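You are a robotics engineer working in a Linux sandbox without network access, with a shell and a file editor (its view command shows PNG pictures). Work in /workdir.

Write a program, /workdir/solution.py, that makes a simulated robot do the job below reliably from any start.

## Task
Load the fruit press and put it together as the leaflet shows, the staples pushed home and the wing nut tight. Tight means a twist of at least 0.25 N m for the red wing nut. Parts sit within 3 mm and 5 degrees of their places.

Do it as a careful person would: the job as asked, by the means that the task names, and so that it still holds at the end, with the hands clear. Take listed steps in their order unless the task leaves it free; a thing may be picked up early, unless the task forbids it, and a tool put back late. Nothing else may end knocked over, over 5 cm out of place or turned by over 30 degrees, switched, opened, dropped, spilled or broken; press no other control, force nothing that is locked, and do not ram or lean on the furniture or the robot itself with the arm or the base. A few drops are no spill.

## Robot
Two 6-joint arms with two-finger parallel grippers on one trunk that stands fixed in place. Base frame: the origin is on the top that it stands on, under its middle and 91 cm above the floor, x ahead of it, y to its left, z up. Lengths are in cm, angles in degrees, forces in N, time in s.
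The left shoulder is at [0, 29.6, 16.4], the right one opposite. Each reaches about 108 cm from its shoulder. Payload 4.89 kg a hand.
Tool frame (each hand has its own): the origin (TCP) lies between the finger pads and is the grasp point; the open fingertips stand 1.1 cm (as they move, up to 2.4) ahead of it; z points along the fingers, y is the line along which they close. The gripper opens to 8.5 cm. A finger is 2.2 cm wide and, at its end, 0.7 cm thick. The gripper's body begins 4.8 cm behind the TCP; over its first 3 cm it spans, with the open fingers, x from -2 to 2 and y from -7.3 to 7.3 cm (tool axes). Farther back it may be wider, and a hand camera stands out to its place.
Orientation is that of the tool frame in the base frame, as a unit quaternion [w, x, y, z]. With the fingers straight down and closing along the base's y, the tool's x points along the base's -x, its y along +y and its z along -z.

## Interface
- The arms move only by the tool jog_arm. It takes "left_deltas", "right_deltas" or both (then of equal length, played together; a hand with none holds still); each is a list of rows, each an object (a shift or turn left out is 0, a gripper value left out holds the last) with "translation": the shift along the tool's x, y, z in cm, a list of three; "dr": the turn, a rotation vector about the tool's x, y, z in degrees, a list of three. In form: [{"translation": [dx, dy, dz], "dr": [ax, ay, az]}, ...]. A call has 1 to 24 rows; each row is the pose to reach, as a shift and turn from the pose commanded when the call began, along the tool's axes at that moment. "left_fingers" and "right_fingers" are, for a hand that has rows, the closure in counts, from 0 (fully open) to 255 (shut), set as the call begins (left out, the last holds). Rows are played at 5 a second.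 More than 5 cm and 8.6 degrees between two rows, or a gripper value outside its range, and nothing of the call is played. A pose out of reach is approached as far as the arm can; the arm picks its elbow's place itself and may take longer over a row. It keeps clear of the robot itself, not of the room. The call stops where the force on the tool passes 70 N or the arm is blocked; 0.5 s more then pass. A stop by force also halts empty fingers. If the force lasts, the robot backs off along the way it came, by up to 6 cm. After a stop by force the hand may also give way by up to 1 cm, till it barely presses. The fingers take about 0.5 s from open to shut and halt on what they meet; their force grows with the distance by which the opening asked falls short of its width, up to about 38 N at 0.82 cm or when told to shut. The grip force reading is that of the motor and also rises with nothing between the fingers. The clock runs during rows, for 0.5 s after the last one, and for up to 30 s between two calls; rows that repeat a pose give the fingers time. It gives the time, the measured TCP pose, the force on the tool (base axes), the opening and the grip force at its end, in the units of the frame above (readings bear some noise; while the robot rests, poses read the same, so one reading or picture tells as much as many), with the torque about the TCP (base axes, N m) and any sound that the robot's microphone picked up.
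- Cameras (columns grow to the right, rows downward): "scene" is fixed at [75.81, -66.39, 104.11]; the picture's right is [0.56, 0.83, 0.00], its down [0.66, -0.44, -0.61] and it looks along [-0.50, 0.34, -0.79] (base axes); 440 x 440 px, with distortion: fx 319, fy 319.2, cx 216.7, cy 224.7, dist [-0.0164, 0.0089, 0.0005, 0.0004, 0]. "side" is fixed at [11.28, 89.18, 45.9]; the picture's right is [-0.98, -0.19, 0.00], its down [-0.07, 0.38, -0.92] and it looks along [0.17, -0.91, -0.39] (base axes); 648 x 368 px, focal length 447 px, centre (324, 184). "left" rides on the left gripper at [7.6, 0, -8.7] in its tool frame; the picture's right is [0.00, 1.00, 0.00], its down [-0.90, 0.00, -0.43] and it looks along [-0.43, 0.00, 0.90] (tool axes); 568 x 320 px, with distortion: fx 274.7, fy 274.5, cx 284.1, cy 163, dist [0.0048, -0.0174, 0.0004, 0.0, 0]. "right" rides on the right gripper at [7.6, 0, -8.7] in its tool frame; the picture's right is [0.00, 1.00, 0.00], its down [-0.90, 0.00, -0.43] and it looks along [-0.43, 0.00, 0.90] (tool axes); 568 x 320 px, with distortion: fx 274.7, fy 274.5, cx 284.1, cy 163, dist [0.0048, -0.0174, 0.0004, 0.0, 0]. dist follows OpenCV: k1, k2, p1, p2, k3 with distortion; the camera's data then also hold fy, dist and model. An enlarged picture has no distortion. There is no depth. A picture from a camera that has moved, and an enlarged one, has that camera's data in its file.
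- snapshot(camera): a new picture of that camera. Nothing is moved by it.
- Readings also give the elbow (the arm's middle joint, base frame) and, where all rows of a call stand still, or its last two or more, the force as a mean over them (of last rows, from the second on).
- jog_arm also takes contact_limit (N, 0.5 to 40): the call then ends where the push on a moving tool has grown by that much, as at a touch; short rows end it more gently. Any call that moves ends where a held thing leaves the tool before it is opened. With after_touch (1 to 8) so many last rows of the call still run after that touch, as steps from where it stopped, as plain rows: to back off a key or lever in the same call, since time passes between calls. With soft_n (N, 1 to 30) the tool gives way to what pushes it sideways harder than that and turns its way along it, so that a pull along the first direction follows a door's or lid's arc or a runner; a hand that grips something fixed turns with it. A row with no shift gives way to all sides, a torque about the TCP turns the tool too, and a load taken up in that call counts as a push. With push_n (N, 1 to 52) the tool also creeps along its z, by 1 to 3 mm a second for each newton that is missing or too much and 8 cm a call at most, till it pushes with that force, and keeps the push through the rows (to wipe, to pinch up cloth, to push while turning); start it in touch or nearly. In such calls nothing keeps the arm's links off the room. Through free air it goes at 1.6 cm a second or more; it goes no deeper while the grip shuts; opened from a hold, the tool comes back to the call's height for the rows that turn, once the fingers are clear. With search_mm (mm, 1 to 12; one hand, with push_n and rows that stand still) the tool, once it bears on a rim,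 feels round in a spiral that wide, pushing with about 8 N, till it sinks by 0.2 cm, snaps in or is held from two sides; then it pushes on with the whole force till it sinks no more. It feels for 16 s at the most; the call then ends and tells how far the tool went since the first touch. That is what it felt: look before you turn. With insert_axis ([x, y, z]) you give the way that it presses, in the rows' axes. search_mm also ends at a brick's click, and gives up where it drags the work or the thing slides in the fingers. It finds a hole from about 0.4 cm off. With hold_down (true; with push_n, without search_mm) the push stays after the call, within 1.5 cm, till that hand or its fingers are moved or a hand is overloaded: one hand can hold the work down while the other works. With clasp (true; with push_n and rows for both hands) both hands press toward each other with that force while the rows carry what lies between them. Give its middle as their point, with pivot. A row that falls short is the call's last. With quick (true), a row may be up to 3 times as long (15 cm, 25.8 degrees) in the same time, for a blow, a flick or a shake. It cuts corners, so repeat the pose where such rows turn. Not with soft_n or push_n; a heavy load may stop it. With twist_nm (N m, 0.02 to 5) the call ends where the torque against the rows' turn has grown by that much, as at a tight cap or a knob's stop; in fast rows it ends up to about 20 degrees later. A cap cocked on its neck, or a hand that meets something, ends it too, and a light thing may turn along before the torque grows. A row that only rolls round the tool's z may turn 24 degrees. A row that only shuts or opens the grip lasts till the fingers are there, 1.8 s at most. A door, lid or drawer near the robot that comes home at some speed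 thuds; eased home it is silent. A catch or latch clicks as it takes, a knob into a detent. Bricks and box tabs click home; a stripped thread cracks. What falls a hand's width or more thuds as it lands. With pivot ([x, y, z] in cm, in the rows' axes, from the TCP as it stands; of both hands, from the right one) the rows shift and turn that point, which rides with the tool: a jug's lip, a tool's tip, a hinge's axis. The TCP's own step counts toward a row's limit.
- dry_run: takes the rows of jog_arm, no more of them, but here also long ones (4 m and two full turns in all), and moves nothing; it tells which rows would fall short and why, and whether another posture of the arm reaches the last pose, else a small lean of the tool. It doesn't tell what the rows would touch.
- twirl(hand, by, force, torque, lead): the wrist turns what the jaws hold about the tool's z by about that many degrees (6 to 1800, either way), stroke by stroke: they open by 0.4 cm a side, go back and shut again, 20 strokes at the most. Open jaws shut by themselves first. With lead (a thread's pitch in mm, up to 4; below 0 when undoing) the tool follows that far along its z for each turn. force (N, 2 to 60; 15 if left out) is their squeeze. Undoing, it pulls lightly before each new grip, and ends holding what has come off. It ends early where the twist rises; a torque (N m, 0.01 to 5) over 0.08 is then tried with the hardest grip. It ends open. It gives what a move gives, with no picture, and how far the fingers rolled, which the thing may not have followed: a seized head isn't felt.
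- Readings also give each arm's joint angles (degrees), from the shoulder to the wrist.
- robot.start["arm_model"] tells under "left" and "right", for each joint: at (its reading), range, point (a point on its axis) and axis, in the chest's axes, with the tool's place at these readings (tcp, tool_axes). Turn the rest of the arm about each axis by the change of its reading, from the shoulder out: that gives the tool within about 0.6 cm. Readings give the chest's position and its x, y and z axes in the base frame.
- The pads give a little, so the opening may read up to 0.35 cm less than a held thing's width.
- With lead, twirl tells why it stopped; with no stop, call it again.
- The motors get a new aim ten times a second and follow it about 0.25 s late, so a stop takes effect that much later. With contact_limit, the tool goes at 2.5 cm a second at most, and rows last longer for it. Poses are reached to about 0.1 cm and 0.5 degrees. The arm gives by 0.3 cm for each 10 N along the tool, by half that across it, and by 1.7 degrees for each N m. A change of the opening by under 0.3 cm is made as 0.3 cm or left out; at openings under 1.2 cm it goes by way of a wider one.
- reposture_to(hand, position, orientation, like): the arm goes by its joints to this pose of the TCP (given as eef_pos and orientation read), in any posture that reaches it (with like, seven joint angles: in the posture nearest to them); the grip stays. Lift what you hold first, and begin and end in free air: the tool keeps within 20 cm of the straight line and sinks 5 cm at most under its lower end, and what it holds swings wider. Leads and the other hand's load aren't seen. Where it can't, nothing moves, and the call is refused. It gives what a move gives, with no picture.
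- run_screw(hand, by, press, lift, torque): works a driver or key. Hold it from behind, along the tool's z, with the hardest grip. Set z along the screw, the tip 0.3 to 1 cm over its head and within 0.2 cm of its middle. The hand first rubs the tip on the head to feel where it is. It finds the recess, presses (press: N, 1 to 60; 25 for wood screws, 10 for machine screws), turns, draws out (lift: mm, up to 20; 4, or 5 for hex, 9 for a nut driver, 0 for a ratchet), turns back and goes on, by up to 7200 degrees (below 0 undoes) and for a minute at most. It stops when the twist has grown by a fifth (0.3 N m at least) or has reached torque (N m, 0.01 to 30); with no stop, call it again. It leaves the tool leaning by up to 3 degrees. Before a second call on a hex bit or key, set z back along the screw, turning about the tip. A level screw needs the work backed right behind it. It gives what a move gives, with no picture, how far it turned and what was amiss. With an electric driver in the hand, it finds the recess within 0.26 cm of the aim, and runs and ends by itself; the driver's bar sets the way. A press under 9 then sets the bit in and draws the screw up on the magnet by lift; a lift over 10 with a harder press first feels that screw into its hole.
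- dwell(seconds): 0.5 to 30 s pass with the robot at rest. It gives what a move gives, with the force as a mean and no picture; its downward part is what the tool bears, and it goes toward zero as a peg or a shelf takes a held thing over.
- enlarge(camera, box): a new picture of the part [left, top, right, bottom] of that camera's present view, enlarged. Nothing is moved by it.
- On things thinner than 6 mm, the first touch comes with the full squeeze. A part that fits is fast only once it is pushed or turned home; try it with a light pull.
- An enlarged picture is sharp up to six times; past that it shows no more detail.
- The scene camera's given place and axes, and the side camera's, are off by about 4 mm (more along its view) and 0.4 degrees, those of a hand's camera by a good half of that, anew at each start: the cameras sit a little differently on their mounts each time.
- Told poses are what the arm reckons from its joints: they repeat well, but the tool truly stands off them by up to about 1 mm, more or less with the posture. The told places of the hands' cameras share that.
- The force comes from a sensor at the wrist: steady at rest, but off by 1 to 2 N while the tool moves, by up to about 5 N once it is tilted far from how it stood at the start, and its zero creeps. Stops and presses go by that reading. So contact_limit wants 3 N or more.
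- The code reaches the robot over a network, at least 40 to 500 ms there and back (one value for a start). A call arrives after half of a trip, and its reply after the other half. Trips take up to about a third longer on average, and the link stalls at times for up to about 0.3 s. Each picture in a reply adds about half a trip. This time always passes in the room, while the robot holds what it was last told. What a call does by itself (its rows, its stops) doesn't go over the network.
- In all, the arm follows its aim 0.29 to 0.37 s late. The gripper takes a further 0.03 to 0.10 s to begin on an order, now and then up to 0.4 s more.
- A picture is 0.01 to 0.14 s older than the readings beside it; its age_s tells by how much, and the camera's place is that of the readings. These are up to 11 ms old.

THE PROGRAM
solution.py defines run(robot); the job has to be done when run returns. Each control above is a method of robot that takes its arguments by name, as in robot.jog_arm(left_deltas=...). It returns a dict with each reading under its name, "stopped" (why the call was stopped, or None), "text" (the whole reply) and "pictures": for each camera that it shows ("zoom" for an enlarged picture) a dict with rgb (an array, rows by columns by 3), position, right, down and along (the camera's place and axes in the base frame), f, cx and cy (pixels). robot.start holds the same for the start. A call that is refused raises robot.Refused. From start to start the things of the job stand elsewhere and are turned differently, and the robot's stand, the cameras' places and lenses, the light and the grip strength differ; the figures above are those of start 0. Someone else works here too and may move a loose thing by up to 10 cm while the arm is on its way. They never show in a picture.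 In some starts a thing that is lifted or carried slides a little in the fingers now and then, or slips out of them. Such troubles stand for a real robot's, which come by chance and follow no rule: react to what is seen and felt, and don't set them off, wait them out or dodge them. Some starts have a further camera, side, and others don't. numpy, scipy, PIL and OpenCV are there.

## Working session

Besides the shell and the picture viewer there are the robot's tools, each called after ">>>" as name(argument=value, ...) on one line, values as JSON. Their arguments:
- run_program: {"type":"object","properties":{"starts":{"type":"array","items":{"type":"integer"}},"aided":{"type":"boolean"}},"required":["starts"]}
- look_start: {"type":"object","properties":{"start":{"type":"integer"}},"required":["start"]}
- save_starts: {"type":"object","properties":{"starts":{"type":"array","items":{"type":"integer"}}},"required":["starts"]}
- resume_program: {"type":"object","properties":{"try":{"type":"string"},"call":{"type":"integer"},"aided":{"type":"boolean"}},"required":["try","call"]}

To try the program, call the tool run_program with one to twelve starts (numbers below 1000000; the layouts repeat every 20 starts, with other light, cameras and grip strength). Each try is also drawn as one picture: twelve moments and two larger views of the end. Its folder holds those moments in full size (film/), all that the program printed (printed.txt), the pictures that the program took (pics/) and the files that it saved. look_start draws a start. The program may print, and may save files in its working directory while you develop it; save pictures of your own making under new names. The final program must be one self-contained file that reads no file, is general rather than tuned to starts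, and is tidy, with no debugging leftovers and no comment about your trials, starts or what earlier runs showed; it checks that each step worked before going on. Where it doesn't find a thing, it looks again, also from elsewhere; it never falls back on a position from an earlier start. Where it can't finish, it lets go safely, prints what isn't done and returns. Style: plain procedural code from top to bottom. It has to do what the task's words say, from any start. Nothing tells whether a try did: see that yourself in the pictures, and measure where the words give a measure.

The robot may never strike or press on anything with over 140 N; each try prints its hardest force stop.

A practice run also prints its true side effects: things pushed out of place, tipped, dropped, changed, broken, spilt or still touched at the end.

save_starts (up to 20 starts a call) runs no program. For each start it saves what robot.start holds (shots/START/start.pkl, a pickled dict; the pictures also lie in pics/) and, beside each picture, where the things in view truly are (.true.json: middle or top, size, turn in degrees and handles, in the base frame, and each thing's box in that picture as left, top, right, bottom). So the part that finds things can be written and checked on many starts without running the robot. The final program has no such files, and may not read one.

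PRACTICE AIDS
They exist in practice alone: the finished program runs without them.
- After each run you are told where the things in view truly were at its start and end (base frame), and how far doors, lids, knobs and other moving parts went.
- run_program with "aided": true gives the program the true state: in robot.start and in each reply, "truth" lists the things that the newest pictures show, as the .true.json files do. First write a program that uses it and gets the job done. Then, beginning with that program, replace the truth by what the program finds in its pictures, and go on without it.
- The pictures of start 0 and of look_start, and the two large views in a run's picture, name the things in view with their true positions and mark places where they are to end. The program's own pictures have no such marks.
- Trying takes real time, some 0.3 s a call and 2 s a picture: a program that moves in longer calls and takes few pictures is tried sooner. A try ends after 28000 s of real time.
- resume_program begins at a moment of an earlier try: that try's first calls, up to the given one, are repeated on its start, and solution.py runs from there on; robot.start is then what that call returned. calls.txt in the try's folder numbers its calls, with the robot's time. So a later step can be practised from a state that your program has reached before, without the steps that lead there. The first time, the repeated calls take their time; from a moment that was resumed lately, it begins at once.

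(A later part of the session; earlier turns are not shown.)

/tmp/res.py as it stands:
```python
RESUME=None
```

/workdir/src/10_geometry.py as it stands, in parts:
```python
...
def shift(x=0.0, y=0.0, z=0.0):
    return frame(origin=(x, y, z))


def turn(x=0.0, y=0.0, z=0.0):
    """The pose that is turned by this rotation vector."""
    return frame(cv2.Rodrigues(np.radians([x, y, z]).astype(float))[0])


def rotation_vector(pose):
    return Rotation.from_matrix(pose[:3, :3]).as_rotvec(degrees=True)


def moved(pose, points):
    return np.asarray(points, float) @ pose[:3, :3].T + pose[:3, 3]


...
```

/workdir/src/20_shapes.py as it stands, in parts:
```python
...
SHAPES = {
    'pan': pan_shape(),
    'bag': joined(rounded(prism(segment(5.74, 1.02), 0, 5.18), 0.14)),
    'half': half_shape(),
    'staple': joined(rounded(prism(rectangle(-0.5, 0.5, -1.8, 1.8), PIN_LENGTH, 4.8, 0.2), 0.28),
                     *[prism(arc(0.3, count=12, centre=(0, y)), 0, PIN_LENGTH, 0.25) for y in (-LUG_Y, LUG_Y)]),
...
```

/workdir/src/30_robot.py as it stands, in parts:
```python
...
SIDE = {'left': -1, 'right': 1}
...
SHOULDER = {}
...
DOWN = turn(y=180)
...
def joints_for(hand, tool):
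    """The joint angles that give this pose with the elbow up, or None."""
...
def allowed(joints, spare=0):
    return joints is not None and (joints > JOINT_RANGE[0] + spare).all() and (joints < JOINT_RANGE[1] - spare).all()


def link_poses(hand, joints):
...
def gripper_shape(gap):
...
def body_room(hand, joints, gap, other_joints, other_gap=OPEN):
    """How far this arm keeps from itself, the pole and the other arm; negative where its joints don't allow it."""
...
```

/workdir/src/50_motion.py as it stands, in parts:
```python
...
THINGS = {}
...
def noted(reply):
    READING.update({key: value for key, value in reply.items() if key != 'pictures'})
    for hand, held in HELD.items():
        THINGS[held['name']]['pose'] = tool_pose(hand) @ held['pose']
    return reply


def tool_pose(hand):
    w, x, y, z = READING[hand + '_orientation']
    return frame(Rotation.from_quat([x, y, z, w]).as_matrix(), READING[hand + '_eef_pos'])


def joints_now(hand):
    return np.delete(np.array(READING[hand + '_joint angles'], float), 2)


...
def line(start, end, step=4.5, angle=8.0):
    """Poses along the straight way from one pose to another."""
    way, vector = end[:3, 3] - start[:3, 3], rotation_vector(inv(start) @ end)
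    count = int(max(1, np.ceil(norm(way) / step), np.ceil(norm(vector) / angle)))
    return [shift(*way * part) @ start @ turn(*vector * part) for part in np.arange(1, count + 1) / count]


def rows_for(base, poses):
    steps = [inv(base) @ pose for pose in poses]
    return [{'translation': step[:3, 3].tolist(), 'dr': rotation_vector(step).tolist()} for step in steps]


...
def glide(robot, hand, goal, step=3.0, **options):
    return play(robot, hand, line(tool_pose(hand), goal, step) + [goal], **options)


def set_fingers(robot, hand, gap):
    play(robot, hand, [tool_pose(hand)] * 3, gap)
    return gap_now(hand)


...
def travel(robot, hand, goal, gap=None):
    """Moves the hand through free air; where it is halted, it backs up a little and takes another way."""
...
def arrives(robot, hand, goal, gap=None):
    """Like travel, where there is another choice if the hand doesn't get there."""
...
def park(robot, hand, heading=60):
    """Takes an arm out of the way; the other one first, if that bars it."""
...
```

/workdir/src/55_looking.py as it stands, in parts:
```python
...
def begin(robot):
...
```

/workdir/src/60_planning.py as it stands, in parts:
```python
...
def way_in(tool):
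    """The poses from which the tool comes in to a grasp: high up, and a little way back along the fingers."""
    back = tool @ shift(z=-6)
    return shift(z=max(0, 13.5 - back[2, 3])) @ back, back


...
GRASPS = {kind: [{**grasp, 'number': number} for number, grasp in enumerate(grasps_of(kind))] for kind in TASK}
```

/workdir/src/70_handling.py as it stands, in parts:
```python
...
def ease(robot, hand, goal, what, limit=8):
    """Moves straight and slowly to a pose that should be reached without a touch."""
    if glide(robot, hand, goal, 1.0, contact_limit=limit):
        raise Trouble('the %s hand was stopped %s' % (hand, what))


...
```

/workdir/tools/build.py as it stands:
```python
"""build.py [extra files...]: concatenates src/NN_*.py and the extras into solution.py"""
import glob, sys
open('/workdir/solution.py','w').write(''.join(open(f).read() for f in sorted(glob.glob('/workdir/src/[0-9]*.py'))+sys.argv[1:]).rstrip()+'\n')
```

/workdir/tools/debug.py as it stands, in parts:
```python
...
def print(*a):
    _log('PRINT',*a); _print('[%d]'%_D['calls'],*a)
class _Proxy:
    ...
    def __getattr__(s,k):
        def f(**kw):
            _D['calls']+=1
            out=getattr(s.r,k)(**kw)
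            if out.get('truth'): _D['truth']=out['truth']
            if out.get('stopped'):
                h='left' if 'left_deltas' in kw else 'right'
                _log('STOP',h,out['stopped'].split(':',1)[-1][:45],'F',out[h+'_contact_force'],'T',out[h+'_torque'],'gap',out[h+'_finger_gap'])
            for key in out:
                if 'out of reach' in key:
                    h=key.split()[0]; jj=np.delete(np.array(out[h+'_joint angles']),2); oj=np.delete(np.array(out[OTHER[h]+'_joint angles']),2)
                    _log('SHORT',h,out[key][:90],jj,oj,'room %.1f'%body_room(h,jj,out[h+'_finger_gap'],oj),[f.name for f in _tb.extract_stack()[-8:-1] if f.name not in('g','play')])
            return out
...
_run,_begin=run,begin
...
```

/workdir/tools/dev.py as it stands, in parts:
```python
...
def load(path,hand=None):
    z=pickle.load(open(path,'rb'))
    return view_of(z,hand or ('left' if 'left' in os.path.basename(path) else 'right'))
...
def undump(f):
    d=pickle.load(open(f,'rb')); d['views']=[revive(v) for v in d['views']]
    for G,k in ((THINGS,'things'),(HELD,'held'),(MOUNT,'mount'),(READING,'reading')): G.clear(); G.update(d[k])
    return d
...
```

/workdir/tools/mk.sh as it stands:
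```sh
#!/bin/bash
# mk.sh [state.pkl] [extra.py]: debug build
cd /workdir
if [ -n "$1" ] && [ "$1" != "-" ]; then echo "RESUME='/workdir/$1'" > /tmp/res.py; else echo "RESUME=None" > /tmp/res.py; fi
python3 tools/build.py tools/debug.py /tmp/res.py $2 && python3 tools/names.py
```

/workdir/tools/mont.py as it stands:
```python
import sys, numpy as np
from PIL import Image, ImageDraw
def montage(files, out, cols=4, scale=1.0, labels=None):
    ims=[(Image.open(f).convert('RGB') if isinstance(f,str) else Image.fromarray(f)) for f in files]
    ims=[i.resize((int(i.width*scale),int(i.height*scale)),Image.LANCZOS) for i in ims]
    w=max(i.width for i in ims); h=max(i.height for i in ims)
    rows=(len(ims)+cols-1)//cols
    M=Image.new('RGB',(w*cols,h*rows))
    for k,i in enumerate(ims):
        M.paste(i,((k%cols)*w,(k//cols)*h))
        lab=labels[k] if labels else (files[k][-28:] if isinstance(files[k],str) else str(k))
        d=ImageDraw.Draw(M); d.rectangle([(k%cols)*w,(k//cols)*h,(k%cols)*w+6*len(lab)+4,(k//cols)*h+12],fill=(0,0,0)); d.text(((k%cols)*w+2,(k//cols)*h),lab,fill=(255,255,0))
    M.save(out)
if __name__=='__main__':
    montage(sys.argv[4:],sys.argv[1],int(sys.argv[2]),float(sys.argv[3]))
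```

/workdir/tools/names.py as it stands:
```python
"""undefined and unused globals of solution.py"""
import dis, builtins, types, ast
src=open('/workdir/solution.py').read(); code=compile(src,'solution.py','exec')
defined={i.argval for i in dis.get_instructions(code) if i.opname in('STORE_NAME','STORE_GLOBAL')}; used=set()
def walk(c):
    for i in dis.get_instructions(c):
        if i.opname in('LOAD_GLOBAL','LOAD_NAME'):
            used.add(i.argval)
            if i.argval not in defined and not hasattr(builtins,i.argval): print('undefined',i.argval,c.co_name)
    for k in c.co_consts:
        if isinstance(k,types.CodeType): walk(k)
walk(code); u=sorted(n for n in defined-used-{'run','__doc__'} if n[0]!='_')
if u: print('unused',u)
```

View /workdir/v/a.png

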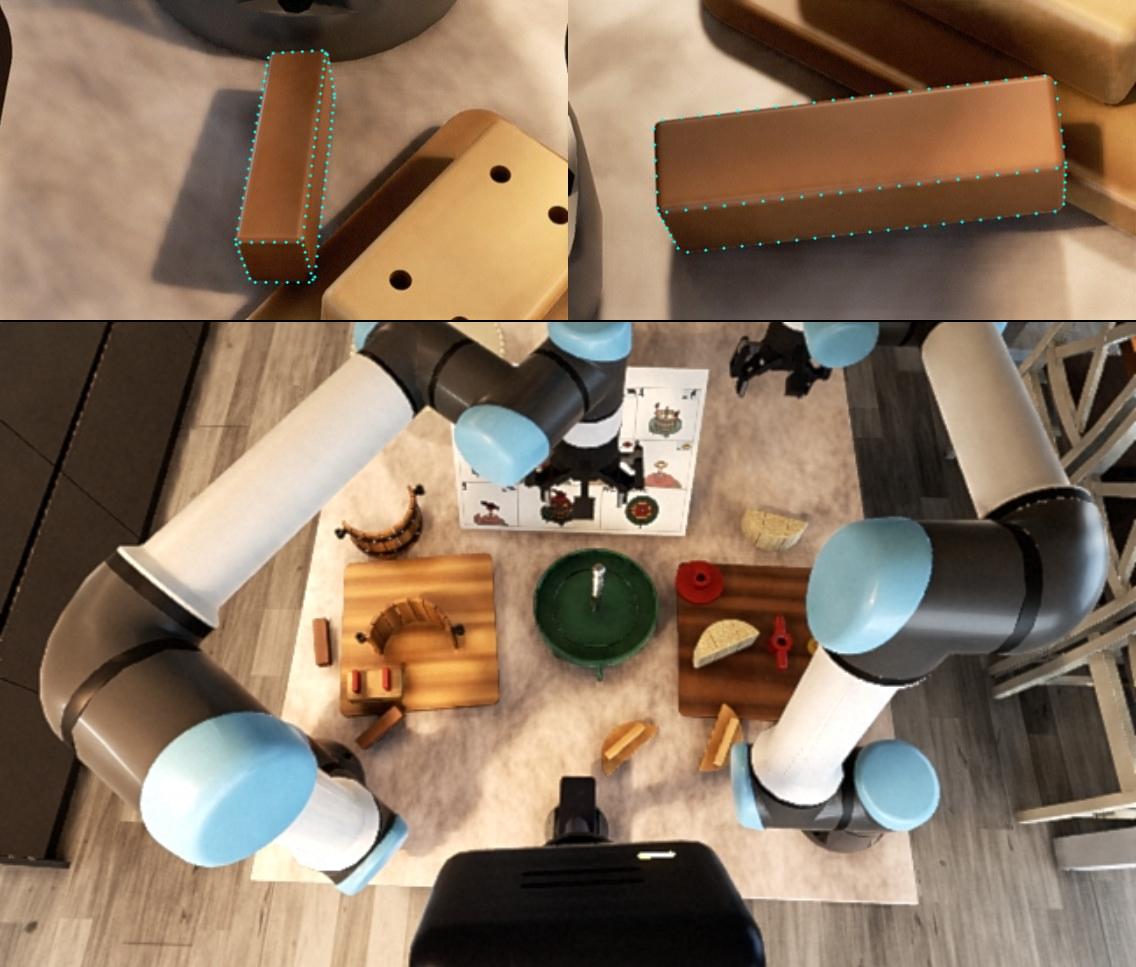

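```bash
cd /workdir; for f in runs/01[1-6]*/log.txt; do awk -v f=$(basename $(dirname $f)) '/take block/{t=$0; n=0} /held block/{n++; if(n==2 && t!=""){ sub(/.*take /,"",t); s=$0; sub(/.*slip /,"",s); print f, substr(t,1,62), "|", substr(s,1,72); t=""}}' $f; done | sed -E 's/ +/ /g'
```

```text
011_start24 block 1 left 60 tip [ 0. -2.3 0.54] tilt 10 open 4.0 | [-0.11 0.08 0.02] [-0.06 7.68 0.51] [30.73 45.28 12.81] yaw 103.0 ti
011_start24 block 1 right 60 tip [-0.03 2.3 1.2 ] tilt 45 open 3.4 | [ 0.07 -0. 0. ] [ 0.04 -0.38 0.03] [37.86 -4.42 22.7 ] yaw 95.6 til
011_start24 block 1 right 60 tip [0. 2.3 1.13] tilt 45 open 4.0 | [0.07 0.04 0.18] [0.26 0.07 0.11] [ 27.83 -22.14 15.29] yaw 121.4 tilt 
011_start24 block 2 right 160 tip [ 0. -2.3 0.54] tilt 10 open 4.0 | [-0.67 -0.04 -0.15] [-0.53 20.04 -0.44] [15.87 32.69 12.4 ] yaw 41.7 til
011_start24 block 2 left 60 tip [0. 2.3 0.54] tilt 10 open 3.2 | [-0.15 0.09 -0.05] [ 0.61 -0.6 -0.11] [37.69 -0.02 22.75] yaw -85.8 ti
011_start31 block 1 right 110 tip [0. 2.8 0.54] tilt 10 open 4.0 | [-0.1 0.03 0.01] [-0.15 0.12 -0.25] [22.31 31.04 12.29] yaw 98.5 til
011_start31 block 2 left 60 tip [ 0. -2.3 0.54] tilt 10 open 4.0 | [-0.05 0.04 0.04] [ 0.27 -0.09 0. ] [10.45 1.5 12.21] yaw 171.9 ti
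011_start37 block 1 left 60 tip [0. 2.3 0.54] tilt 10 open 4.0 | [-0.08 0.02 -0.01] [0.29 0.34 0.03] [13.31 16.8 12.17] yaw 175.9 tilt 
011_start37 block 2 left 60 tip [ 0. -2.3 0.54] tilt 10 open 4.0 | [ 0. -0.02 0.04] [-0.04 -0.51 -0. ] [12.47 4.16 12.2 ] yaw 98.7 til
012_start56 block 1 left 60 tip [ 0. -2.3 0.54] no 57 tilt 10 open 4.0 | [-0.08 0.04 1.39] [ 0.02 -0.56 0.2 ] [15.73 28.97 12.28] yaw 8.8 tilt
012_start56 block 2 left 60 tip [0. 2.3 0.54] no 28 tilt 10 open 4.0 | [-0.05 -0.05 -0.05] [-0.07 -0.22 -0.2 ] [14.14 13.74 12.24] yaw 84.4 til
013_start46 block 1 left 60 tip [ 0. -2.8 1.83] no 116 tilt 19 open 4. | [ 0.01 -0.08 -0.06] [-0.14 0.1 -0.29] [26.46 50.35 12.29] yaw 104.3 ti
013_start46 block 2 left 60 tip [ 0. -2.3 0.54] no 56 tilt 10 open 4.0 | [ 0.14 -0.05 0.01] [ 0.08 -0.07 -0.21] [40.57 22.67 12.32] yaw 15.6 til
013_start46 block 2 left 60 tip [0. 2.3 0.54] no 28 tilt 10 open 4.0 | [ 0.09 0.05 -0.25] [ 0.01 0.49 -0.15] [31.35 5.56 22.84] yaw -89.1 ti
013_start47 block 1 left 60 tip [ 0. -2.3 0.54] no 56 tilt 10 open 4.0 | [-0.1 0.06 0.09] [ 0.42 0.22 -0.02] [16.17 12.55 12.28] yaw 8.7 tilt
013_start47 block 2 right 110 tip [-0. 2.3 1.86] no 268 tilt 20 open | [-0.03 0.02 0.09] [ 0.08 -1.63 0.04] [18.54 26.34 13.09] yaw -91.5 ti
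013_start48 block 1 left 60 tip [ 0. -2.3 0.54] no 56 tilt 6 open 4.0 | [-0.01 0.09 0.01] [ 0.06 0.17 -0.21] [17.43 21.37 12.95] yaw 56.0 til
013_start48 block 2 left 60 tip [0. 2.3 0.54] no 28 tilt 10 open 4.0 | [-0.02 0.05 0.06] [ 0.05 0.62 -0.07] [14.22 7.61 12.29] yaw 1.0 tilt
013_start49 block 1 left 60 tip [-0. -2.3 1.86] no 296 tilt 9 open 4.0 | [-0.03 -0.05 0.13] [-0.04 -0.02 -0.11] [15.54 -1.88 12.26] yaw -81.6 ti
013_start49 block 1 left 60 tip [-0. -2.3 1.86] no 296 tilt 11 open 4. | [ 0.06 0.02 -0.07] [-0.06 0.77 0.35] [38.79 4.25 22.77] yaw 79.4 til
013_start49 block 2 left 60 tip [0. 2.3 0.54] no 28 tilt 10 open 4.0 | [-0.17 -0.02 -0.03] [-0.04 0.85 -0.22] [16.91 9.13 12.31] yaw -0.5 til
013_start53 block 1 left 60 tip [ 0. -2.3 0.54] no 57 tilt 10 open 4.0 | [-0.21 0. 0.59] [-0.3 -1.25 0.01] [21.74 47.08 12.26] yaw 90.4 til
013_start53 block 2 left 60 tip [0. 2.3 0.54] no 28 tilt 10 open 4.0 | [0.04 0.02 0.03] [-0.02 -0.2 0.23] [25.46 16.62 12.23] yaw 137.9 tilt 
016_start34 block 1 right 160 tip [ 0. -2.3 0.54] no 56 tilt 10 open 4 | [ 0.16 0.01 -0.06] [0.01 0.22 0.29] [21.97 28.96 12.17] yaw 166.3 tilt 
016_start34 block 2 left 60 tip [ 0. -2.3 0.54] no 56 tilt 20 open 4.0 | [ 0.12 0.02 -0.02] [ 0.43 -0.03 0.02] [35.6 46.47 13.03] yaw 130.9 ti
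016_start38 block 1 left 60 tip [0. 2.3 0.54] no 28 tilt 10 open 4.0 ro | [ 0. -0.01 0.03] [-0.01 -0.75 -0.08] [18.09 2.88 12.23] yaw 151.8 ti
016_start38 block 2 left 60 tip [ 0. -2.3 0.54] no 56 tilt 10 open 4.0 | [ 0.14 0.05 -0.04] [ 0.22 -0.74 -0. ] [24.32 22.56 12.23] yaw 5.3 tilt
016_start44 block 1 left 60 tip [-0.56 -2.3 1.2 ] no 176 tilt 9 open 4.2 | [ 0.11 0.09 -0.03] [ 0.31 -0.36 -0.34] [30.49 45.34 12.09] yaw 104.0 ti
016_start44 block 2 right 160 tip [-0. -2.3 1.86] no 297 tilt 11 open | [ 1.94 -0.08 0.42] [ 0.33 -82.39 -0.39] [16.82 30.97 16.67] yaw -148.
016_start45 block 1 left 60 tip [0. 2.3 0.54] no 28 tilt 10 open 4.0 ro | [-0.07 -0.04 -0.07] [ 0.01 -0.02 -0.35] [15.8 5.81 12.28] yaw 34.5 til
016_start45 block 2 left 60 tip [0. 2.3 0.54] no 28 tilt 9 open 4.0 roo | [0.01 0.08 0.04] [ 0.73 -0.54 -0.01] [45.49 29.18 12.32] yaw 159.8 tilt 
016_start46 block 1 left 60 tip [ 0. -2.8 0.57] no 356 tilt 20 open 4. | [ 0.03 -0.04 -0.06] [ 0.06 -0.35 -0.11] [26.38 50.43 12.24] yaw 139.9 ti
016_start46 block 2 left 60 tip [-0. -2.3 1.86] no 296 tilt 10 open 4. | [ 0.06 -0.02 0.01] [-0.12 -0.29 -0.34] [40.63 22.61 13.5 ] yaw -28.6 ti
016_start59 block 1 left 60 tip [ 0. -2.3 0.54] no 56 tilt 10 open 4.0 | [ 0.03 -0.03 -0.01] [-0.06 -0.68 0.15] [35.5 48.78 12.24] yaw 93.3 til
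016_start59 block 2 left 60 tip [ 0. -2.8 2.08] no 119 tilt 35 open 4. | [-0. 0.03 0.19] [-0. -0.72 0.29] [19.04 35.88 12.22] yaw 5.8 tilt
```

```bash
cd /workdir; cat > tools/p_lift.py <<'E'

def run(robot):
    import pickle
    np.set_printoptions(precision=2,suppress=True)
    begin(robot)
    T,H,M,R,c=pickle.load(open('/workdir/runs/016_start44/state574.pkl','rb'))
    THINGS['unseen'] = {'kind': 'unseen', 'pose': np.eye(4)}
    park(robot,'right'); park(robot,'left'); park(robot,'left',160)
    pose=shift(15.7,32.8,1.9)@turn(z=43.7)@turn(x=-12.3)@shift(z=-1.2)
    grasp=GRASPS['block'][56]
    tool=pose@grasp['pose']; print(tool[:3,3],tool[:3,2],tool[:3,0], grasp['pose'][:3,3])
    if tool[1,0]>0: grasp=GRASPS['block'][57]; tool=pose@grasp['pose']
    travel(robot,'right',shift(z=24)@tool,4.0)
    del THINGS['unseen']
    glide(robot,'right',way_in(tool)[0]); glide(robot,'right',way_in(tool)[1])
    ease(robot,'right',tool,'x')
    print('gap',set_fingers(robot,'right',0))
    for z in np.arange(0,12.1,0.75):
        glide(robot,'right',shift(z=z)@tool,0.4)
        r=noted(robot.dwell(seconds=0.5)); s=robot.snapshot(camera='right')
        t=[x for x in s['truth'] if 'block' in x['name'] and x['centre'][0]<20]
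        print(z,r['right_contact_force'],r['right_torque'],[(x['centre'],x['tilt']) for x in t])
    robot.enlarge(camera='side',box=[110,190,230,280]) if 'side' in robot.start['pictures'] else 0
E
python3 tools/build.py tools/p_lift.py
```

```text
(no output)
```

>>> run_program(starts=[44], aided=true)

```text
start 44: the program crashed; ended at 31 s after 10 calls; force stops 0; side effects: none; picture: runs/017_start44/film.png
truly, at the start (base frame, cm): fruit press pan middle [36.5, -2.3, 9.5], turned -85.0 degrees; press basket half middle [51.9, 35.2, 4.3], turned 126.0 degrees; basket staple middle [23.1, 31.9, 4.0], turned -83.0 degrees; apple pulp bag middle [54.5, -34.3, 2.6], turned 76.0 degrees; half moon board middle [15.0, -7.3, 1.4], turned -47.0 degrees; pressing block middle [15.7, 32.8, 1.9], turned 44.0 degrees; press basket half middle [32.7, 28.5, 5.5], turned -83.0 degrees; basket staple middle [22.5, 36.8, 4.0], turned -83.0 degrees; apple pulp bag middle [32.6, -23.6, 3.8], turned -64.0 degrees; half moon board middle [15.2, -24.2, 2.0], turned 158.0 degrees; pressing block middle [30.7, 45.2, 1.1], turned 103.0 degrees; pressure plate middle [44.4, -20.8, 2.4], turned -84.0 degrees; brass thrust washer middle [32.3, -40.8, 2.2], turned -91.0 degrees; red wing nut middle [32.5, -34.0, 2.7], turned -1.0 degrees; fruit press leaflet middle [64.3, 2.3, 13.3], turned -90.0 degrees; dark press board middle [34.0, -30.4, 1.6], turned -91.0 degrees
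truly, at the end (base frame, cm): fruit press pan middle [36.5, -2.3, 9.5], turned -85.0 degrees; press basket half middle [51.9, 35.2, 4.3], turned 126.0 degrees; basket staple middle [23.1, 31.9, 4.0], turned -83.0 degrees; apple pulp bag middle [54.5, -34.3, 2.6], turned 76.0 degrees; half moon board middle [15.0, -7.3, 1.4], turned -47.0 degrees; pressing block middle [15.7, 32.8, 1.9], turned 44.0 degrees; press basket half middle [32.7, 28.5, 5.5], turned -83.0 degrees; basket staple middle [22.5, 36.8, 4.0], turned -83.0 degrees; apple pulp bag middle [32.6, -23.6, 3.8], turned -64.0 degrees; half moon board middle [15.2, -24.2, 2.0], turned 158.0 degrees; pressing block middle [30.7, 45.2, 1.1], turned 103.0 degrees; pressure plate middle [44.4, -20.8, 2.4], turned -84.0 degrees; brass thrust washer middle [32.3, -40.8, 2.2], turned -91.0 degrees; red wing nut middle [32.5, -34.0, 2.7], turned -1.0 degrees; beech press board middle [33.5, 28.6, 1.9], turned -83.0 degrees
[17.28 31.14  4.16] [ 0.03 -0.03 -1.  ] [-0.69  0.72 -0.04] [ 0.   -2.72  2.92]
Traceback (most recent call last):
  File "solution.py", line 2045, in run
    travel(robot,'right',shift(z=24)@tool,4.0)
    ~~~~~~^^^^^^^^^^^^^^^^^^^^^^^^^^^^^^^^^^^^
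  File "solution.py", line 836, in travel
    raise Trouble('the %s arm fell short' % hand)
<run_path>.Trouble: the right arm fell short
```

```bash
cd /workdir; cat runs/017_start44/calls.txt; python3 - <<'E'
s=open('/workdir/tools/p_lift.py').read()
s=s.replace("def run(robot):\n","def _run(robot):\n").replace("T,H,M,R,c=pickle.load(open('/workdir/runs/016_start44/state574.pkl','rb'))\n","pass\n")
s=s.replace("grasp=GRASPS['block'][56]","grasp=GRASPS['block'][58]").replace("[57]","[59]")
open('/workdir/tools/p_lift.py','w').write(s)
E
cat > /tmp/t1.py <<'E'
exec(open('/workdir/tools/dev.py').read())
pose=shift(15.7,32.8,1.9)@turn(z=43.7)@turn(x=-12.3)@shift(z=-1.2)
d=undump('runs/016_start44/f595_held.pkl'); print(THINGS['block 2']['pose'],pose,tool_pose('right'),joints_now('right'),joints_now('left'),sep='\n')
for n in (56,57,58,59): print(n,(pose@GRASPS['block'][n]['pose'])[:3].T.ravel(),joints_for('right',shift(z=24)@pose@GRASPS['block'][n]['pose']))
E
python3 /tmp/t1.py
```

```text
1 3.6 s jog_arm
2 8.1 s jog_arm
3 12.3 s jog_arm
4 19.1 s jog_arm
5 22.8 s jog_arm
6 25.0 s jog_arm
7 26.3 s jog_arm
8 27.8 s jog_arm
9 29.9 s jog_arm
10 31.4 s jog_arm
[[-0.7  -0.68  0.2  15.33]
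 [-0.69  0.72  0.04 32.83]
 [-0.17 -0.11 -0.98  2.98]
 [ 0.    0.    0.    1.  ]]
[[ 0.72 -0.68 -0.15 15.88]
 [ 0.69  0.71  0.15 32.62]
 [ 0.   -0.21  0.98  0.73]
 [ 0.    0.    0.    1.  ]]
[[ 0.7  -0.71  0.08 17.13]
 [-0.71 -0.69  0.17 30.85]
 [-0.07 -0.18 -0.98  3.78]
 [ 0.    0.    0.    1.  ]]
[ 71.2  39.3  87.7 137.7  91.2 -63.3]
[-160.   -20.3  100.2   80.1   89.8  -80.2]
56 [-0.69  0.72 -0.04  0.72  0.69  0.    0.03 -0.03 -1.   17.28 31.14  4.16] [ 71.48  34.73  53.52  87.17  92.03 117.79]
57 [ 0.69 -0.72  0.04 -0.72 -0.69  0.    0.03 -0.03 -1.   17.28 31.14  4.16] [ 71.48  34.73  53.52  87.17  92.03 -62.21]
58 [-0.68  0.72  0.13  0.72  0.69  0.   -0.09  0.1  -0.99 17.55 30.87  4.32] [ 68.19  30.29  61.68  95.18  83.   114.69]
59 [ 0.68 -0.72 -0.13 -0.72 -0.69  0.   -0.09  0.1  -0.99 17.55 30.87  4.32] [ 68.19  30.29  61.68  95.18  83.   -65.31]
```

```bash
cd /workdir; cat > tools/p_lift.py <<'E'

def _run(robot):
    begin(robot)
    THINGS['unseen'] = {'kind': 'unseen', 'pose': np.eye(4)}
    park(robot,'right'); park(robot,'left'); park(robot,'left',160)
    tool=link_poses('right',np.array([71.2,39.3,87.7,137.7,91.2,-63.3]))[4]
    arrives(robot,'right',shift(z=20)@tool,4.0)
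    del THINGS['unseen']
    glide(robot,'right',way_in(tool)[0]); glide(robot,'right',way_in(tool)[1])
    ease(robot,'right',tool,'x')
    print('gap',set_fingers(robot,'right',0))
    for z in np.arange(0,12.1,0.75):
        glide(robot,'right',shift(z=z)@tool,0.4)
        r=noted(robot.dwell(seconds=0.5)); s=robot.snapshot(camera='right')
        t=[x for x in s['truth'] if 'block' in x['name'] and x['centre'][0]<20]
        print(z,r['right_contact_force'],r['right_torque'],[(x['centre'],x['tilt']) for x in t])
E
tools/mk.sh - tools/p_lift.py
```

```text
(no output)
```

>>> run_program(starts=[44], aided=true)

```text
start 44: the program ran to its end; ended at 85 s after 62 calls; force stops 0; side effects: fpress block0 is still touched; picture: runs/018_start44/film.png
truly, at the start (base frame, cm): fruit press pan middle [36.5, -2.3, 9.5], turned -85.0 degrees; press basket half middle [51.9, 35.2, 4.3], turned 126.0 degrees; basket staple middle [23.1, 31.9, 4.0], turned -83.0 degrees; apple pulp bag middle [54.5, -34.3, 2.6], turned 76.0 degrees; half moon board middle [15.0, -7.3, 1.4], turned -47.0 degrees; pressing block middle [15.7, 32.8, 1.9], turned 44.0 degrees; press basket half middle [32.7, 28.5, 5.5], turned -83.0 degrees; basket staple middle [22.5, 36.8, 4.0], turned -83.0 degrees; apple pulp bag middle [32.6, -23.6, 3.8], turned -64.0 degrees; half moon board middle [15.2, -24.2, 2.0], turned 158.0 degrees; pressing block middle [30.7, 45.2, 1.1], turned 103.0 degrees; pressure plate middle [44.4, -20.8, 2.4], turned -84.0 degrees; brass thrust washer middle [32.3, -40.8, 2.2], turned -91.0 degrees; red wing nut middle [32.5, -34.0, 2.7], turned -1.0 degrees; fruit press leaflet middle [64.3, 2.3, 13.3], turned -90.0 degrees; dark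 press board middle [34.0, -30.4, 1.6], turned -91.0 degrees
truly, at the end (base frame, cm): fruit press pan middle [36.5, -2.3, 9.5], turned -85.0 degrees; press basket half middle [51.9, 35.2, 4.3], turned 126.0 degrees; basket staple middle [23.1, 31.9, 4.0], turned -83.0 degrees; apple pulp bag middle [54.5, -34.3, 2.6], turned 76.0 degrees; half moon board middle [15.0, -7.3, 1.4], turned -47.0 degrees; pressing block middle [16.4, 32.7, 12.2], turned 44.0 degrees; press basket half middle [32.7, 28.5, 5.5], turned -83.0 degrees; basket staple middle [22.5, 36.8, 4.0], turned -83.0 degrees; apple pulp bag middle [32.6, -23.6, 3.8], turned -64.0 degrees; half moon board middle [15.2, -24.2, 2.0], turned 158.0 degrees; pressing block middle [30.7, 45.2, 1.1], turned 103.0 degrees; pressure plate middle [44.4, -20.8, 2.4], turned -84.0 degrees; brass thrust washer middle [32.3, -40.8, 2.2], turned -91.0 degrees; red wing nut middle [32.5, -34.0, 2.7], turned -1.0 degrees; beech press board middle [33.5, 28.6, 1.9], turned -83.0 degrees; island near top drawer middle [25.5, 25.3, -14.7], slid to 0.0 (shut 0.0, open 48.2)
truly, parts that move: island near top drawer slides from 0 (shut) to 482 (open) mm: 0 at the start, 0 to 0 on the way, 0 at the end
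[11] gap 2.19
[14] 0.0 [-0.6, -0.5, 4.6] [-0.09, -0.18, -0.04] [([15.7, 33.0, 1.9], 12)]
[17] 0.75 [-0.7, 0.1, -0.1] [-0.02, -0.14, -0.03] [([15.6, 33.0, 2.5], 12)]
[20] 1.5 [-1.7, -1.8, -3.9] [-0.25, -0.3, 0.1] [([15.7, 32.8, 2.9], 15)]
[23] 2.25 [-0.6, -2.5, -3.8] [-0.2, -0.3, 0.06] [([15.8, 32.9, 3.5], 22)]
[26] 3.0 [-0.5, 0.3, -2.4] [-0.22, -0.19, 0.0] [([16.0, 32.9, 4.0], 27)]
[29] 3.75 [0.0, 0.2, -2.8] [-0.2, -0.29, -0.06] [([16.0, 32.8, 4.4], 32)]
[32] 4.5 [0.2, -0.7, -1.6] [-0.22, -0.25, -0.02] [([16.1, 32.8, 5.0], 38)]
[35] 5.25 [-0.5, -0.9, -3.8] [-0.25, -0.32, 0.0] [([16.2, 32.7, 5.4], 42)]
[38] 6.0 [-0.6, -0.3, -0.1] [0.06, -0.11, -0.04] [([16.3, 32.7, 6.3], 44)]
[41] 6.75 [-0.5, 0.0, 0.4] [0.01, -0.1, -0.02] [([16.3, 32.7, 6.9], 44)]
[44] 7.5 [-0.7, 0.2, -0.2] [0.0, -0.13, -0.03] [([16.3, 32.7, 7.7], 44)]
[47] 8.25 [-0.6, 0.3, 0.4] [-0.06, -0.11, -0.03] [([16.3, 32.7, 8.4], 44)]
[50] 9.0 [-0.8, -0.6, 0.0] [0.0, -0.2, -0.04] [([16.3, 32.7, 9.1], 44)]
[53] 9.75 [-0.8, 0.0, -0.1] [0.01, -0.13, -0.04] [([16.3, 32.7, 9.9], 44)]
[56] 10.5 [-0.9, 0.0, 0.3] [0.0, -0.15, -0.03] [([16.3, 32.7, 10.6], 44)]
[59] 11.25 [-0.7, 0.0, 0.4] [-0.02, -0.13, -0.03] [([16.3, 32.7, 11.4], 44)]
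[62] 12.0 [-0.4, 0.4, 0.3] [-0.05, -0.1, -0.03] [([16.4, 32.7, 12.2], 44)]
```

```bash
cd /workdir; cat > /tmp/t1.py <<'E'
exec(open('/workdir/tools/dev.py').read())
import re
out=[]
for r in sorted(glob.glob('runs/01[1-6]*/')):
    L=open(r+'log.txt').read().split('\n') if os.path.exists(r+'log.txt') else []
    for i,l in enumerate(L):
        if '] take ' in l:
            H=[x for x in L[i+1:i+8] if '] held ' in x or 'PRINT' in x or '] take' in x][:2]
            if len(H)<1 or '] held' not in H[0]: continue
            c=int(H[0][1:].split()[0]); f=r+'f%03d_held.pkl'%c
            if not os.path.exists(f): continue
            d=pickle.load(open(f,'rb')); t=d['things'][d['name']]
            p=moved(t['pose'],SHAPES[t['kind']]['edges'][:,:3])
            for h,s in SHOULDER.items():
                rr=norm(p[:,:2]-s[:2],axis=1); k=rr.argmin()
                if rr[k]<14:
                    az=np.degrees(np.arctan2(*(p[k,:2]-s[:2])[::-1]))
                    j0=d['reading'][h+'_joint angles'][0]*SIDE[h]
                    out.append((rr[k],'%s %s %s r %.1f z %.1f az %.0f col %.0f %s | %s'%(r[5:-1],d['name'],h,rr[k],p[k,2],az,j0,l.split('room')[-1] if 'room' in l else '',re.sub(' +',' ',H[1].split('slip')[-1][:45]) if len(H)>1 else '')))
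for _,s in sorted(out): print(s)
E
python3 /tmp/t1.py
```

```text
013_start45 moon 2 right r 7.7 z 0.9 az -6 col -38  | [508 1211s] PRINT the moon 2 is not to be see
016_start45 moon 2 right r 7.8 z 0.9 az -6 col -43  1.6 slant 8 |  [-0.39 -0. 0.29] [-0.18 13.4 -0.52] [ 28
016_start44 block 2 left r 8.8 z 2.5 az -45 col 160  1.9 slant 0 |  [ 1.94 -0.08 0.42] [ 0.33 -82.39 -0.39] [
011_start24 block 2 left r 9.0 z 2.5 az -47 col 160  |  [-0.67 -0.04 -0.15] [-0.53 20.04 -0.44] [15.
013_start49 moon 2 right r 9.7 z 0.8 az 13 col -40  |  [ 0.38 -0.09 0.4 ] [ 0.57 -17.41 -0.46] [
013_start48 bag 1 right r 10.2 z 1.4 az -11 col -39  |  [0.01 0.01 0.02] [ 0.28 -0.16 0.15] [ 22.11
016_start59 plate right r 10.3 z 1.7 az 33 col -160  2.6 slant 0 |  [-0.02 0.04 0.07] [-0.48 -1.09 0.07] [ 18
013_start46 moon 2 right r 10.4 z 0.1 az 80 col -160  |  [ 0.06 -0.05 1.1 ] [-0.35 -0.48 -0.03] [ 8
016_start46 moon 2 right r 10.5 z 0.1 az 80 col -110  1.7 slant 0 |  [-0.01 -0.03 0.03] [ 0.31 0.61 -0.03] [ 9
016_start34 moon 2 right r 10.8 z 2.0 az -18 col -29  2.1 slant 0 |  [-0.15 0.07 -0.03] [-0.1 -0.15 -0.25] [ 21
011_start37 moon 2 right r 11.2 z 1.1 az 41 col 36  |  [0.03 0.08 0.12] [ 0.44 -0.38 -0.07] [ 15.94
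011_start31 moon 1 right r 11.2 z 0.9 az 44 col 40  |  [-0.04 -0.01 -0.01] [0.11 0.07 0.04] [ 15.1 
016_start59 block 2 left r 11.7 z 0.1 az -10 col -29  2.8 slant 0 |  [-0. 0.03 0.19] [-0. -0.72 0.29] [19.
013_start46 staple 2 left r 12.0 z 6.2 az 7 col 33  |  [-0.03 0.11 0.16] [ 0.72 -0.86 -0.02] [19.
016_start46 staple 2 left r 12.0 z 6.2 az 7 col 33  2.3 slant 4 | [307 665s] PRINT the left hand was stopped li
016_start46 staple 2 left r 12.0 z 3.8 az 7 col 29  1.8 slant 0 |  [0.04 0.06 0.15] [ 1.54 -2.26 1.71] [19.41 
012_start56 block 1 left r 12.1 z 2.1 az -49 col -26  |  [-0.08 0.04 1.39] [ 0.02 -0.56 0.2 ] [15.
013_start53 block 1 left r 12.3 z 0.2 az 18 col 47  |  [-0.21 0. 0.59] [-0.3 -1.25 0.01] [21.
016_start46 staple 1 left r 12.4 z 6.1 az -12 col 160  2.2 slant 0 |  [ 0.22 -0.15 0.39] [-0.39 -7.67 0.01] [19.
013_start46 staple 1 left r 12.4 z 3.7 az -12 col 160  |  [-0.38 -0.16 0.49] [-0.55 -0.08 -0.5 ] [19.
016_start45 bag 1 right r 12.8 z 5.5 az 58 col -110  1.4 slant 4 |  [ 0.13 0.11 -0.03] [ 1.17 0.13 -0.66] [ 15
013_start45 bag 1 right r 12.8 z 5.5 az 57 col 65  |  [ 0.05 -0.05 0.2 ] [-0.49 0.96 -0.19] [ 13
013_start53 plate right r 13.1 z 0.5 az 54 col -160  |  [ 0.07 0.05 -0.07] [-0.17 -0.39 -0.26] [ 16
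016_start38 moon 1 right r 13.2 z 0.8 az -7 col -67  2.1 slant 8 |  [-0.18 -0.02 0.12] [-0.06 0.81 -0.34] [ 29
```

```bash
cd /workdir
cat > tools/p_dry.py <<'E'

def run(robot):
    import pickle,re
    begin(robot)
    THINGS['unseen'] = {'kind': 'unseen', 'pose': np.eye(4)}
    park(robot,'right'); park(robot,'left'); park(robot,'right',140)
    travel(robot,'left',shift(30,-15,36)@DOWN,3.2)
    dice=np.random.default_rng(1); out=[]; B=SHOULDER['right']*(1,1,0)
    for n in range(260):
        while True:
            az=dice.uniform(10,100); u=np.array([np.cos(np.radians(az)),np.sin(np.radians(az)),0]); t=np.cross((0,0,1),u)
            tilt=dice.uniform(55,90) if n<110 else dice.uniform(-5,45)
            z=dice.uniform(0,32) if n<110 else dice.uniform(0,14)
            R=turn(*t*tilt)@turn(z=dice.uniform(-180,180))@DOWN
            poses=[shift(*B+u*r+(0,0,z))@R for r in np.arange(23,3.5,-1.0)]
            js=[joints_for('left',p) for p in poses]
            if all(allowed(j,8) for j in js) and np.abs(np.diff(js,axis=0)).max()<10 and body_room('left',js[0],3.2,joints_now('right'))>2.9: break
        base=tool_pose('left'); start=poses[0]; v=rotation_vector(inv(base)@start)
        pre=[shift(*(start-base)[:3,3]*t)@base@turn(*v*t) for t in (.25,.5,.75)]
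        r=robot.dry_run(left_deltas=rows_for(base,pre+poses))
        out.append((poses,joints_now('right'),r['text']))
    pickle.dump(out,open('dry.pkl','wb')); print(out[0][2][:600])
E
python3 tools/build.py tools/p_dry.py
```

```text
(no output)
```

>>> run_program(starts=[44], aided=true)

```text
start 44: the program ran to its end; ended at 92 s after 267 calls; force stops 0; side effects: none; picture: runs/019_start44/film.png
truly, at the start (base frame, cm): fruit press pan middle [36.5, -2.3, 9.5], turned -85.0 degrees; press basket half middle [51.9, 35.2, 4.3], turned 126.0 degrees; basket staple middle [23.1, 31.9, 4.0], turned -83.0 degrees; apple pulp bag middle [54.5, -34.3, 2.6], turned 76.0 degrees; half moon board middle [15.0, -7.3, 1.4], turned -47.0 degrees; pressing block middle [15.7, 32.8, 1.9], turned 44.0 degrees; press basket half middle [32.7, 28.5, 5.5], turned -83.0 degrees; basket staple middle [22.5, 36.8, 4.0], turned -83.0 degrees; apple pulp bag middle [32.6, -23.6, 3.8], turned -64.0 degrees; half moon board middle [15.2, -24.2, 2.0], turned 158.0 degrees; pressing block middle [30.7, 45.2, 1.1], turned 103.0 degrees; pressure plate middle [44.4, -20.8, 2.4], turned -84.0 degrees; brass thrust washer middle [32.3, -40.8, 2.2], turned -91.0 degrees; red wing nut middle [32.5, -34.0, 2.7], turned -1.0 degrees; fruit press leaflet middle [64.3, 2.3, 13.3], turned -90.0 degrees; dark press board middle [34.0, -30.4, 1.6], turned -91.0 degrees
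truly, at the end (base frame, cm): fruit press pan middle [36.5, -2.3, 9.5], turned -85.0 degrees; press basket half middle [51.9, 35.2, 4.3], turned 126.0 degrees; basket staple middle [23.1, 31.9, 4.0], turned -83.0 degrees; apple pulp bag middle [54.5, -34.3, 2.6], turned 76.0 degrees; half moon board middle [15.0, -7.3, 1.4], turned -47.0 degrees; pressing block middle [15.7, 32.8, 1.9], turned 44.0 degrees; press basket half middle [32.7, 28.5, 5.5], turned -83.0 degrees; basket staple middle [22.5, 36.8, 4.0], turned -83.0 degrees; apple pulp bag middle [32.6, -23.6, 3.8], turned -64.0 degrees; half moon board middle [15.2, -24.2, 2.0], turned 158.0 degrees; pressing block middle [30.7, 45.2, 1.1], turned 103.0 degrees; pressure plate middle [44.4, -20.8, 2.4], turned -84.0 degrees; brass thrust washer middle [32.3, -40.8, 2.2], turned -91.0 degrees; red wing nut middle [32.5, -34.0, 2.7], turned -1.0 degrees; dark press board middle [34.0, -30.4, 1.6], turned -91.0 degrees
left hand would fall short: row 20, 21, 22, 23 (row 20: the arm would meet the other arm; short by 1.1 cm and 0.0 degrees; no clear posture reaches the last pose from here)
```

```bash
cd /workdir; cat > /tmp/t1.py <<'E'
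exec(open('/workdir/tools/dev.py').read())
import re
out=pickle.load(open('runs/019_start44/dry.pkl','rb')); B=SHOULDER['right']; G=gripper_shape(3.2)['edges'][:,:3]
rows=[]
for n,(poses,oj,text) in enumerate(out):
    m=re.search(r'\(row (\d+): (.*?); short by ([\d.]+)',text)
    if not m: rows.append((n,None)); continue
    k=int(m.group(1))-4
    if k<1: continue
    p=poses[k-1]; # last good row
    P=moved(p,G); r=norm(P[:,:2]-B[:2],axis=1); i=r.argmin()
    rows.append((n,p,r[i],P[i,2],G[i],m.group(2),float(m.group(3)),body_room('left',joints_for('left',p),3.2,oj),p[2,3]))
R=[r for r in rows if r[1] is not None]
print(len(out),len(R))
im=np.full((700,900,3),255,np.uint8)
for r in R:
    c=(0,0,255) if r[0]<110 else (255,0,0)
    cv2.circle(im,(int(r[2]*50),int(680-r[3]*20)),3,c,-1)
for x in range(0,18,2): cv2.line(im,(x*50,0),(x*50,700),(200,200,200)); cv2.putText(im,str(x),(x*50,695),0,0.4,(0,0,0))
for z in range(0,34,4): cv2.line(im,(0,680-z*20),(900,680-z*20),(200,200,200)); cv2.putText(im,str(z),(2,680-z*20),0,0.4,(0,0,0))
cv2.imwrite('v/a.png',im)
for r in sorted([r for r in R if r[0]<110],key=lambda r:r[3])[::4]: print('r %.1f z %.1f'%r[2:4],r[4],r[5][-12:],r[6],'room %.1f'%r[7])
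print(np.percentile([r[7] for r in R if r[0]>=110],[0,10,50,90,100]))
E
python3 /tmp/t1.py
```

```text
260 182
r 9.4 z 2.8 [-1.1  -1.95  2.34] robot's body 0.8 room 1.2
r 19.8 z 4.3 [-0.83 -2.3   2.34] robot's body 1.0 room 3.0
r 10.7 z 6.5 [-0.83 -2.3   2.34] robot's body 0.7 room 2.7
r 17.0 z 7.7 [ 1.1  -1.95  2.34] robot's body 0.9 room 3.0
r 9.4 z 8.7 [1.1  1.95 2.34] robot's body 0.7 room 0.7
r 8.9 z 10.9 [-0.83 -2.3   2.34] robot's body 0.6 room 2.0
r 7.8 z 12.3 [-0.83 -2.3   2.34] he other arm 0.7 room 0.8
r 7.9 z 13.6 [ 0.83 -2.3   2.34] he other arm 0.9 room 0.9
r 8.5 z 17.3 [ 1.1  -1.95  2.34] he other arm 0.8 room 0.3
r 7.6 z 18.9 [ 1.1  -1.95  2.34] he other arm 0.9 room 1.1
r 7.6 z 20.5 [-1.1  -1.95  2.34] he other arm 0.5 room 1.5
r 6.3 z 21.7 [ 1.1  -1.95  2.34] he other arm 1.3 room 0.8
r 20.6 z 24.7 [ 1.1  -1.95  2.34] robot's body 1.0 room 3.0
r 3.2 z 26.3 [ 1.1  -1.95  2.34] he other arm 1.2 room 0.1
r 5.1 z 27.0 [ 0.83 -2.3   2.34] he other arm 0.6 room 0.9
r 4.7 z 29.9 [0.83 2.3  2.34] he other arm 0.4 room -1.6
[-2.43 -0.94  0.21  1.46  3.  ]
```

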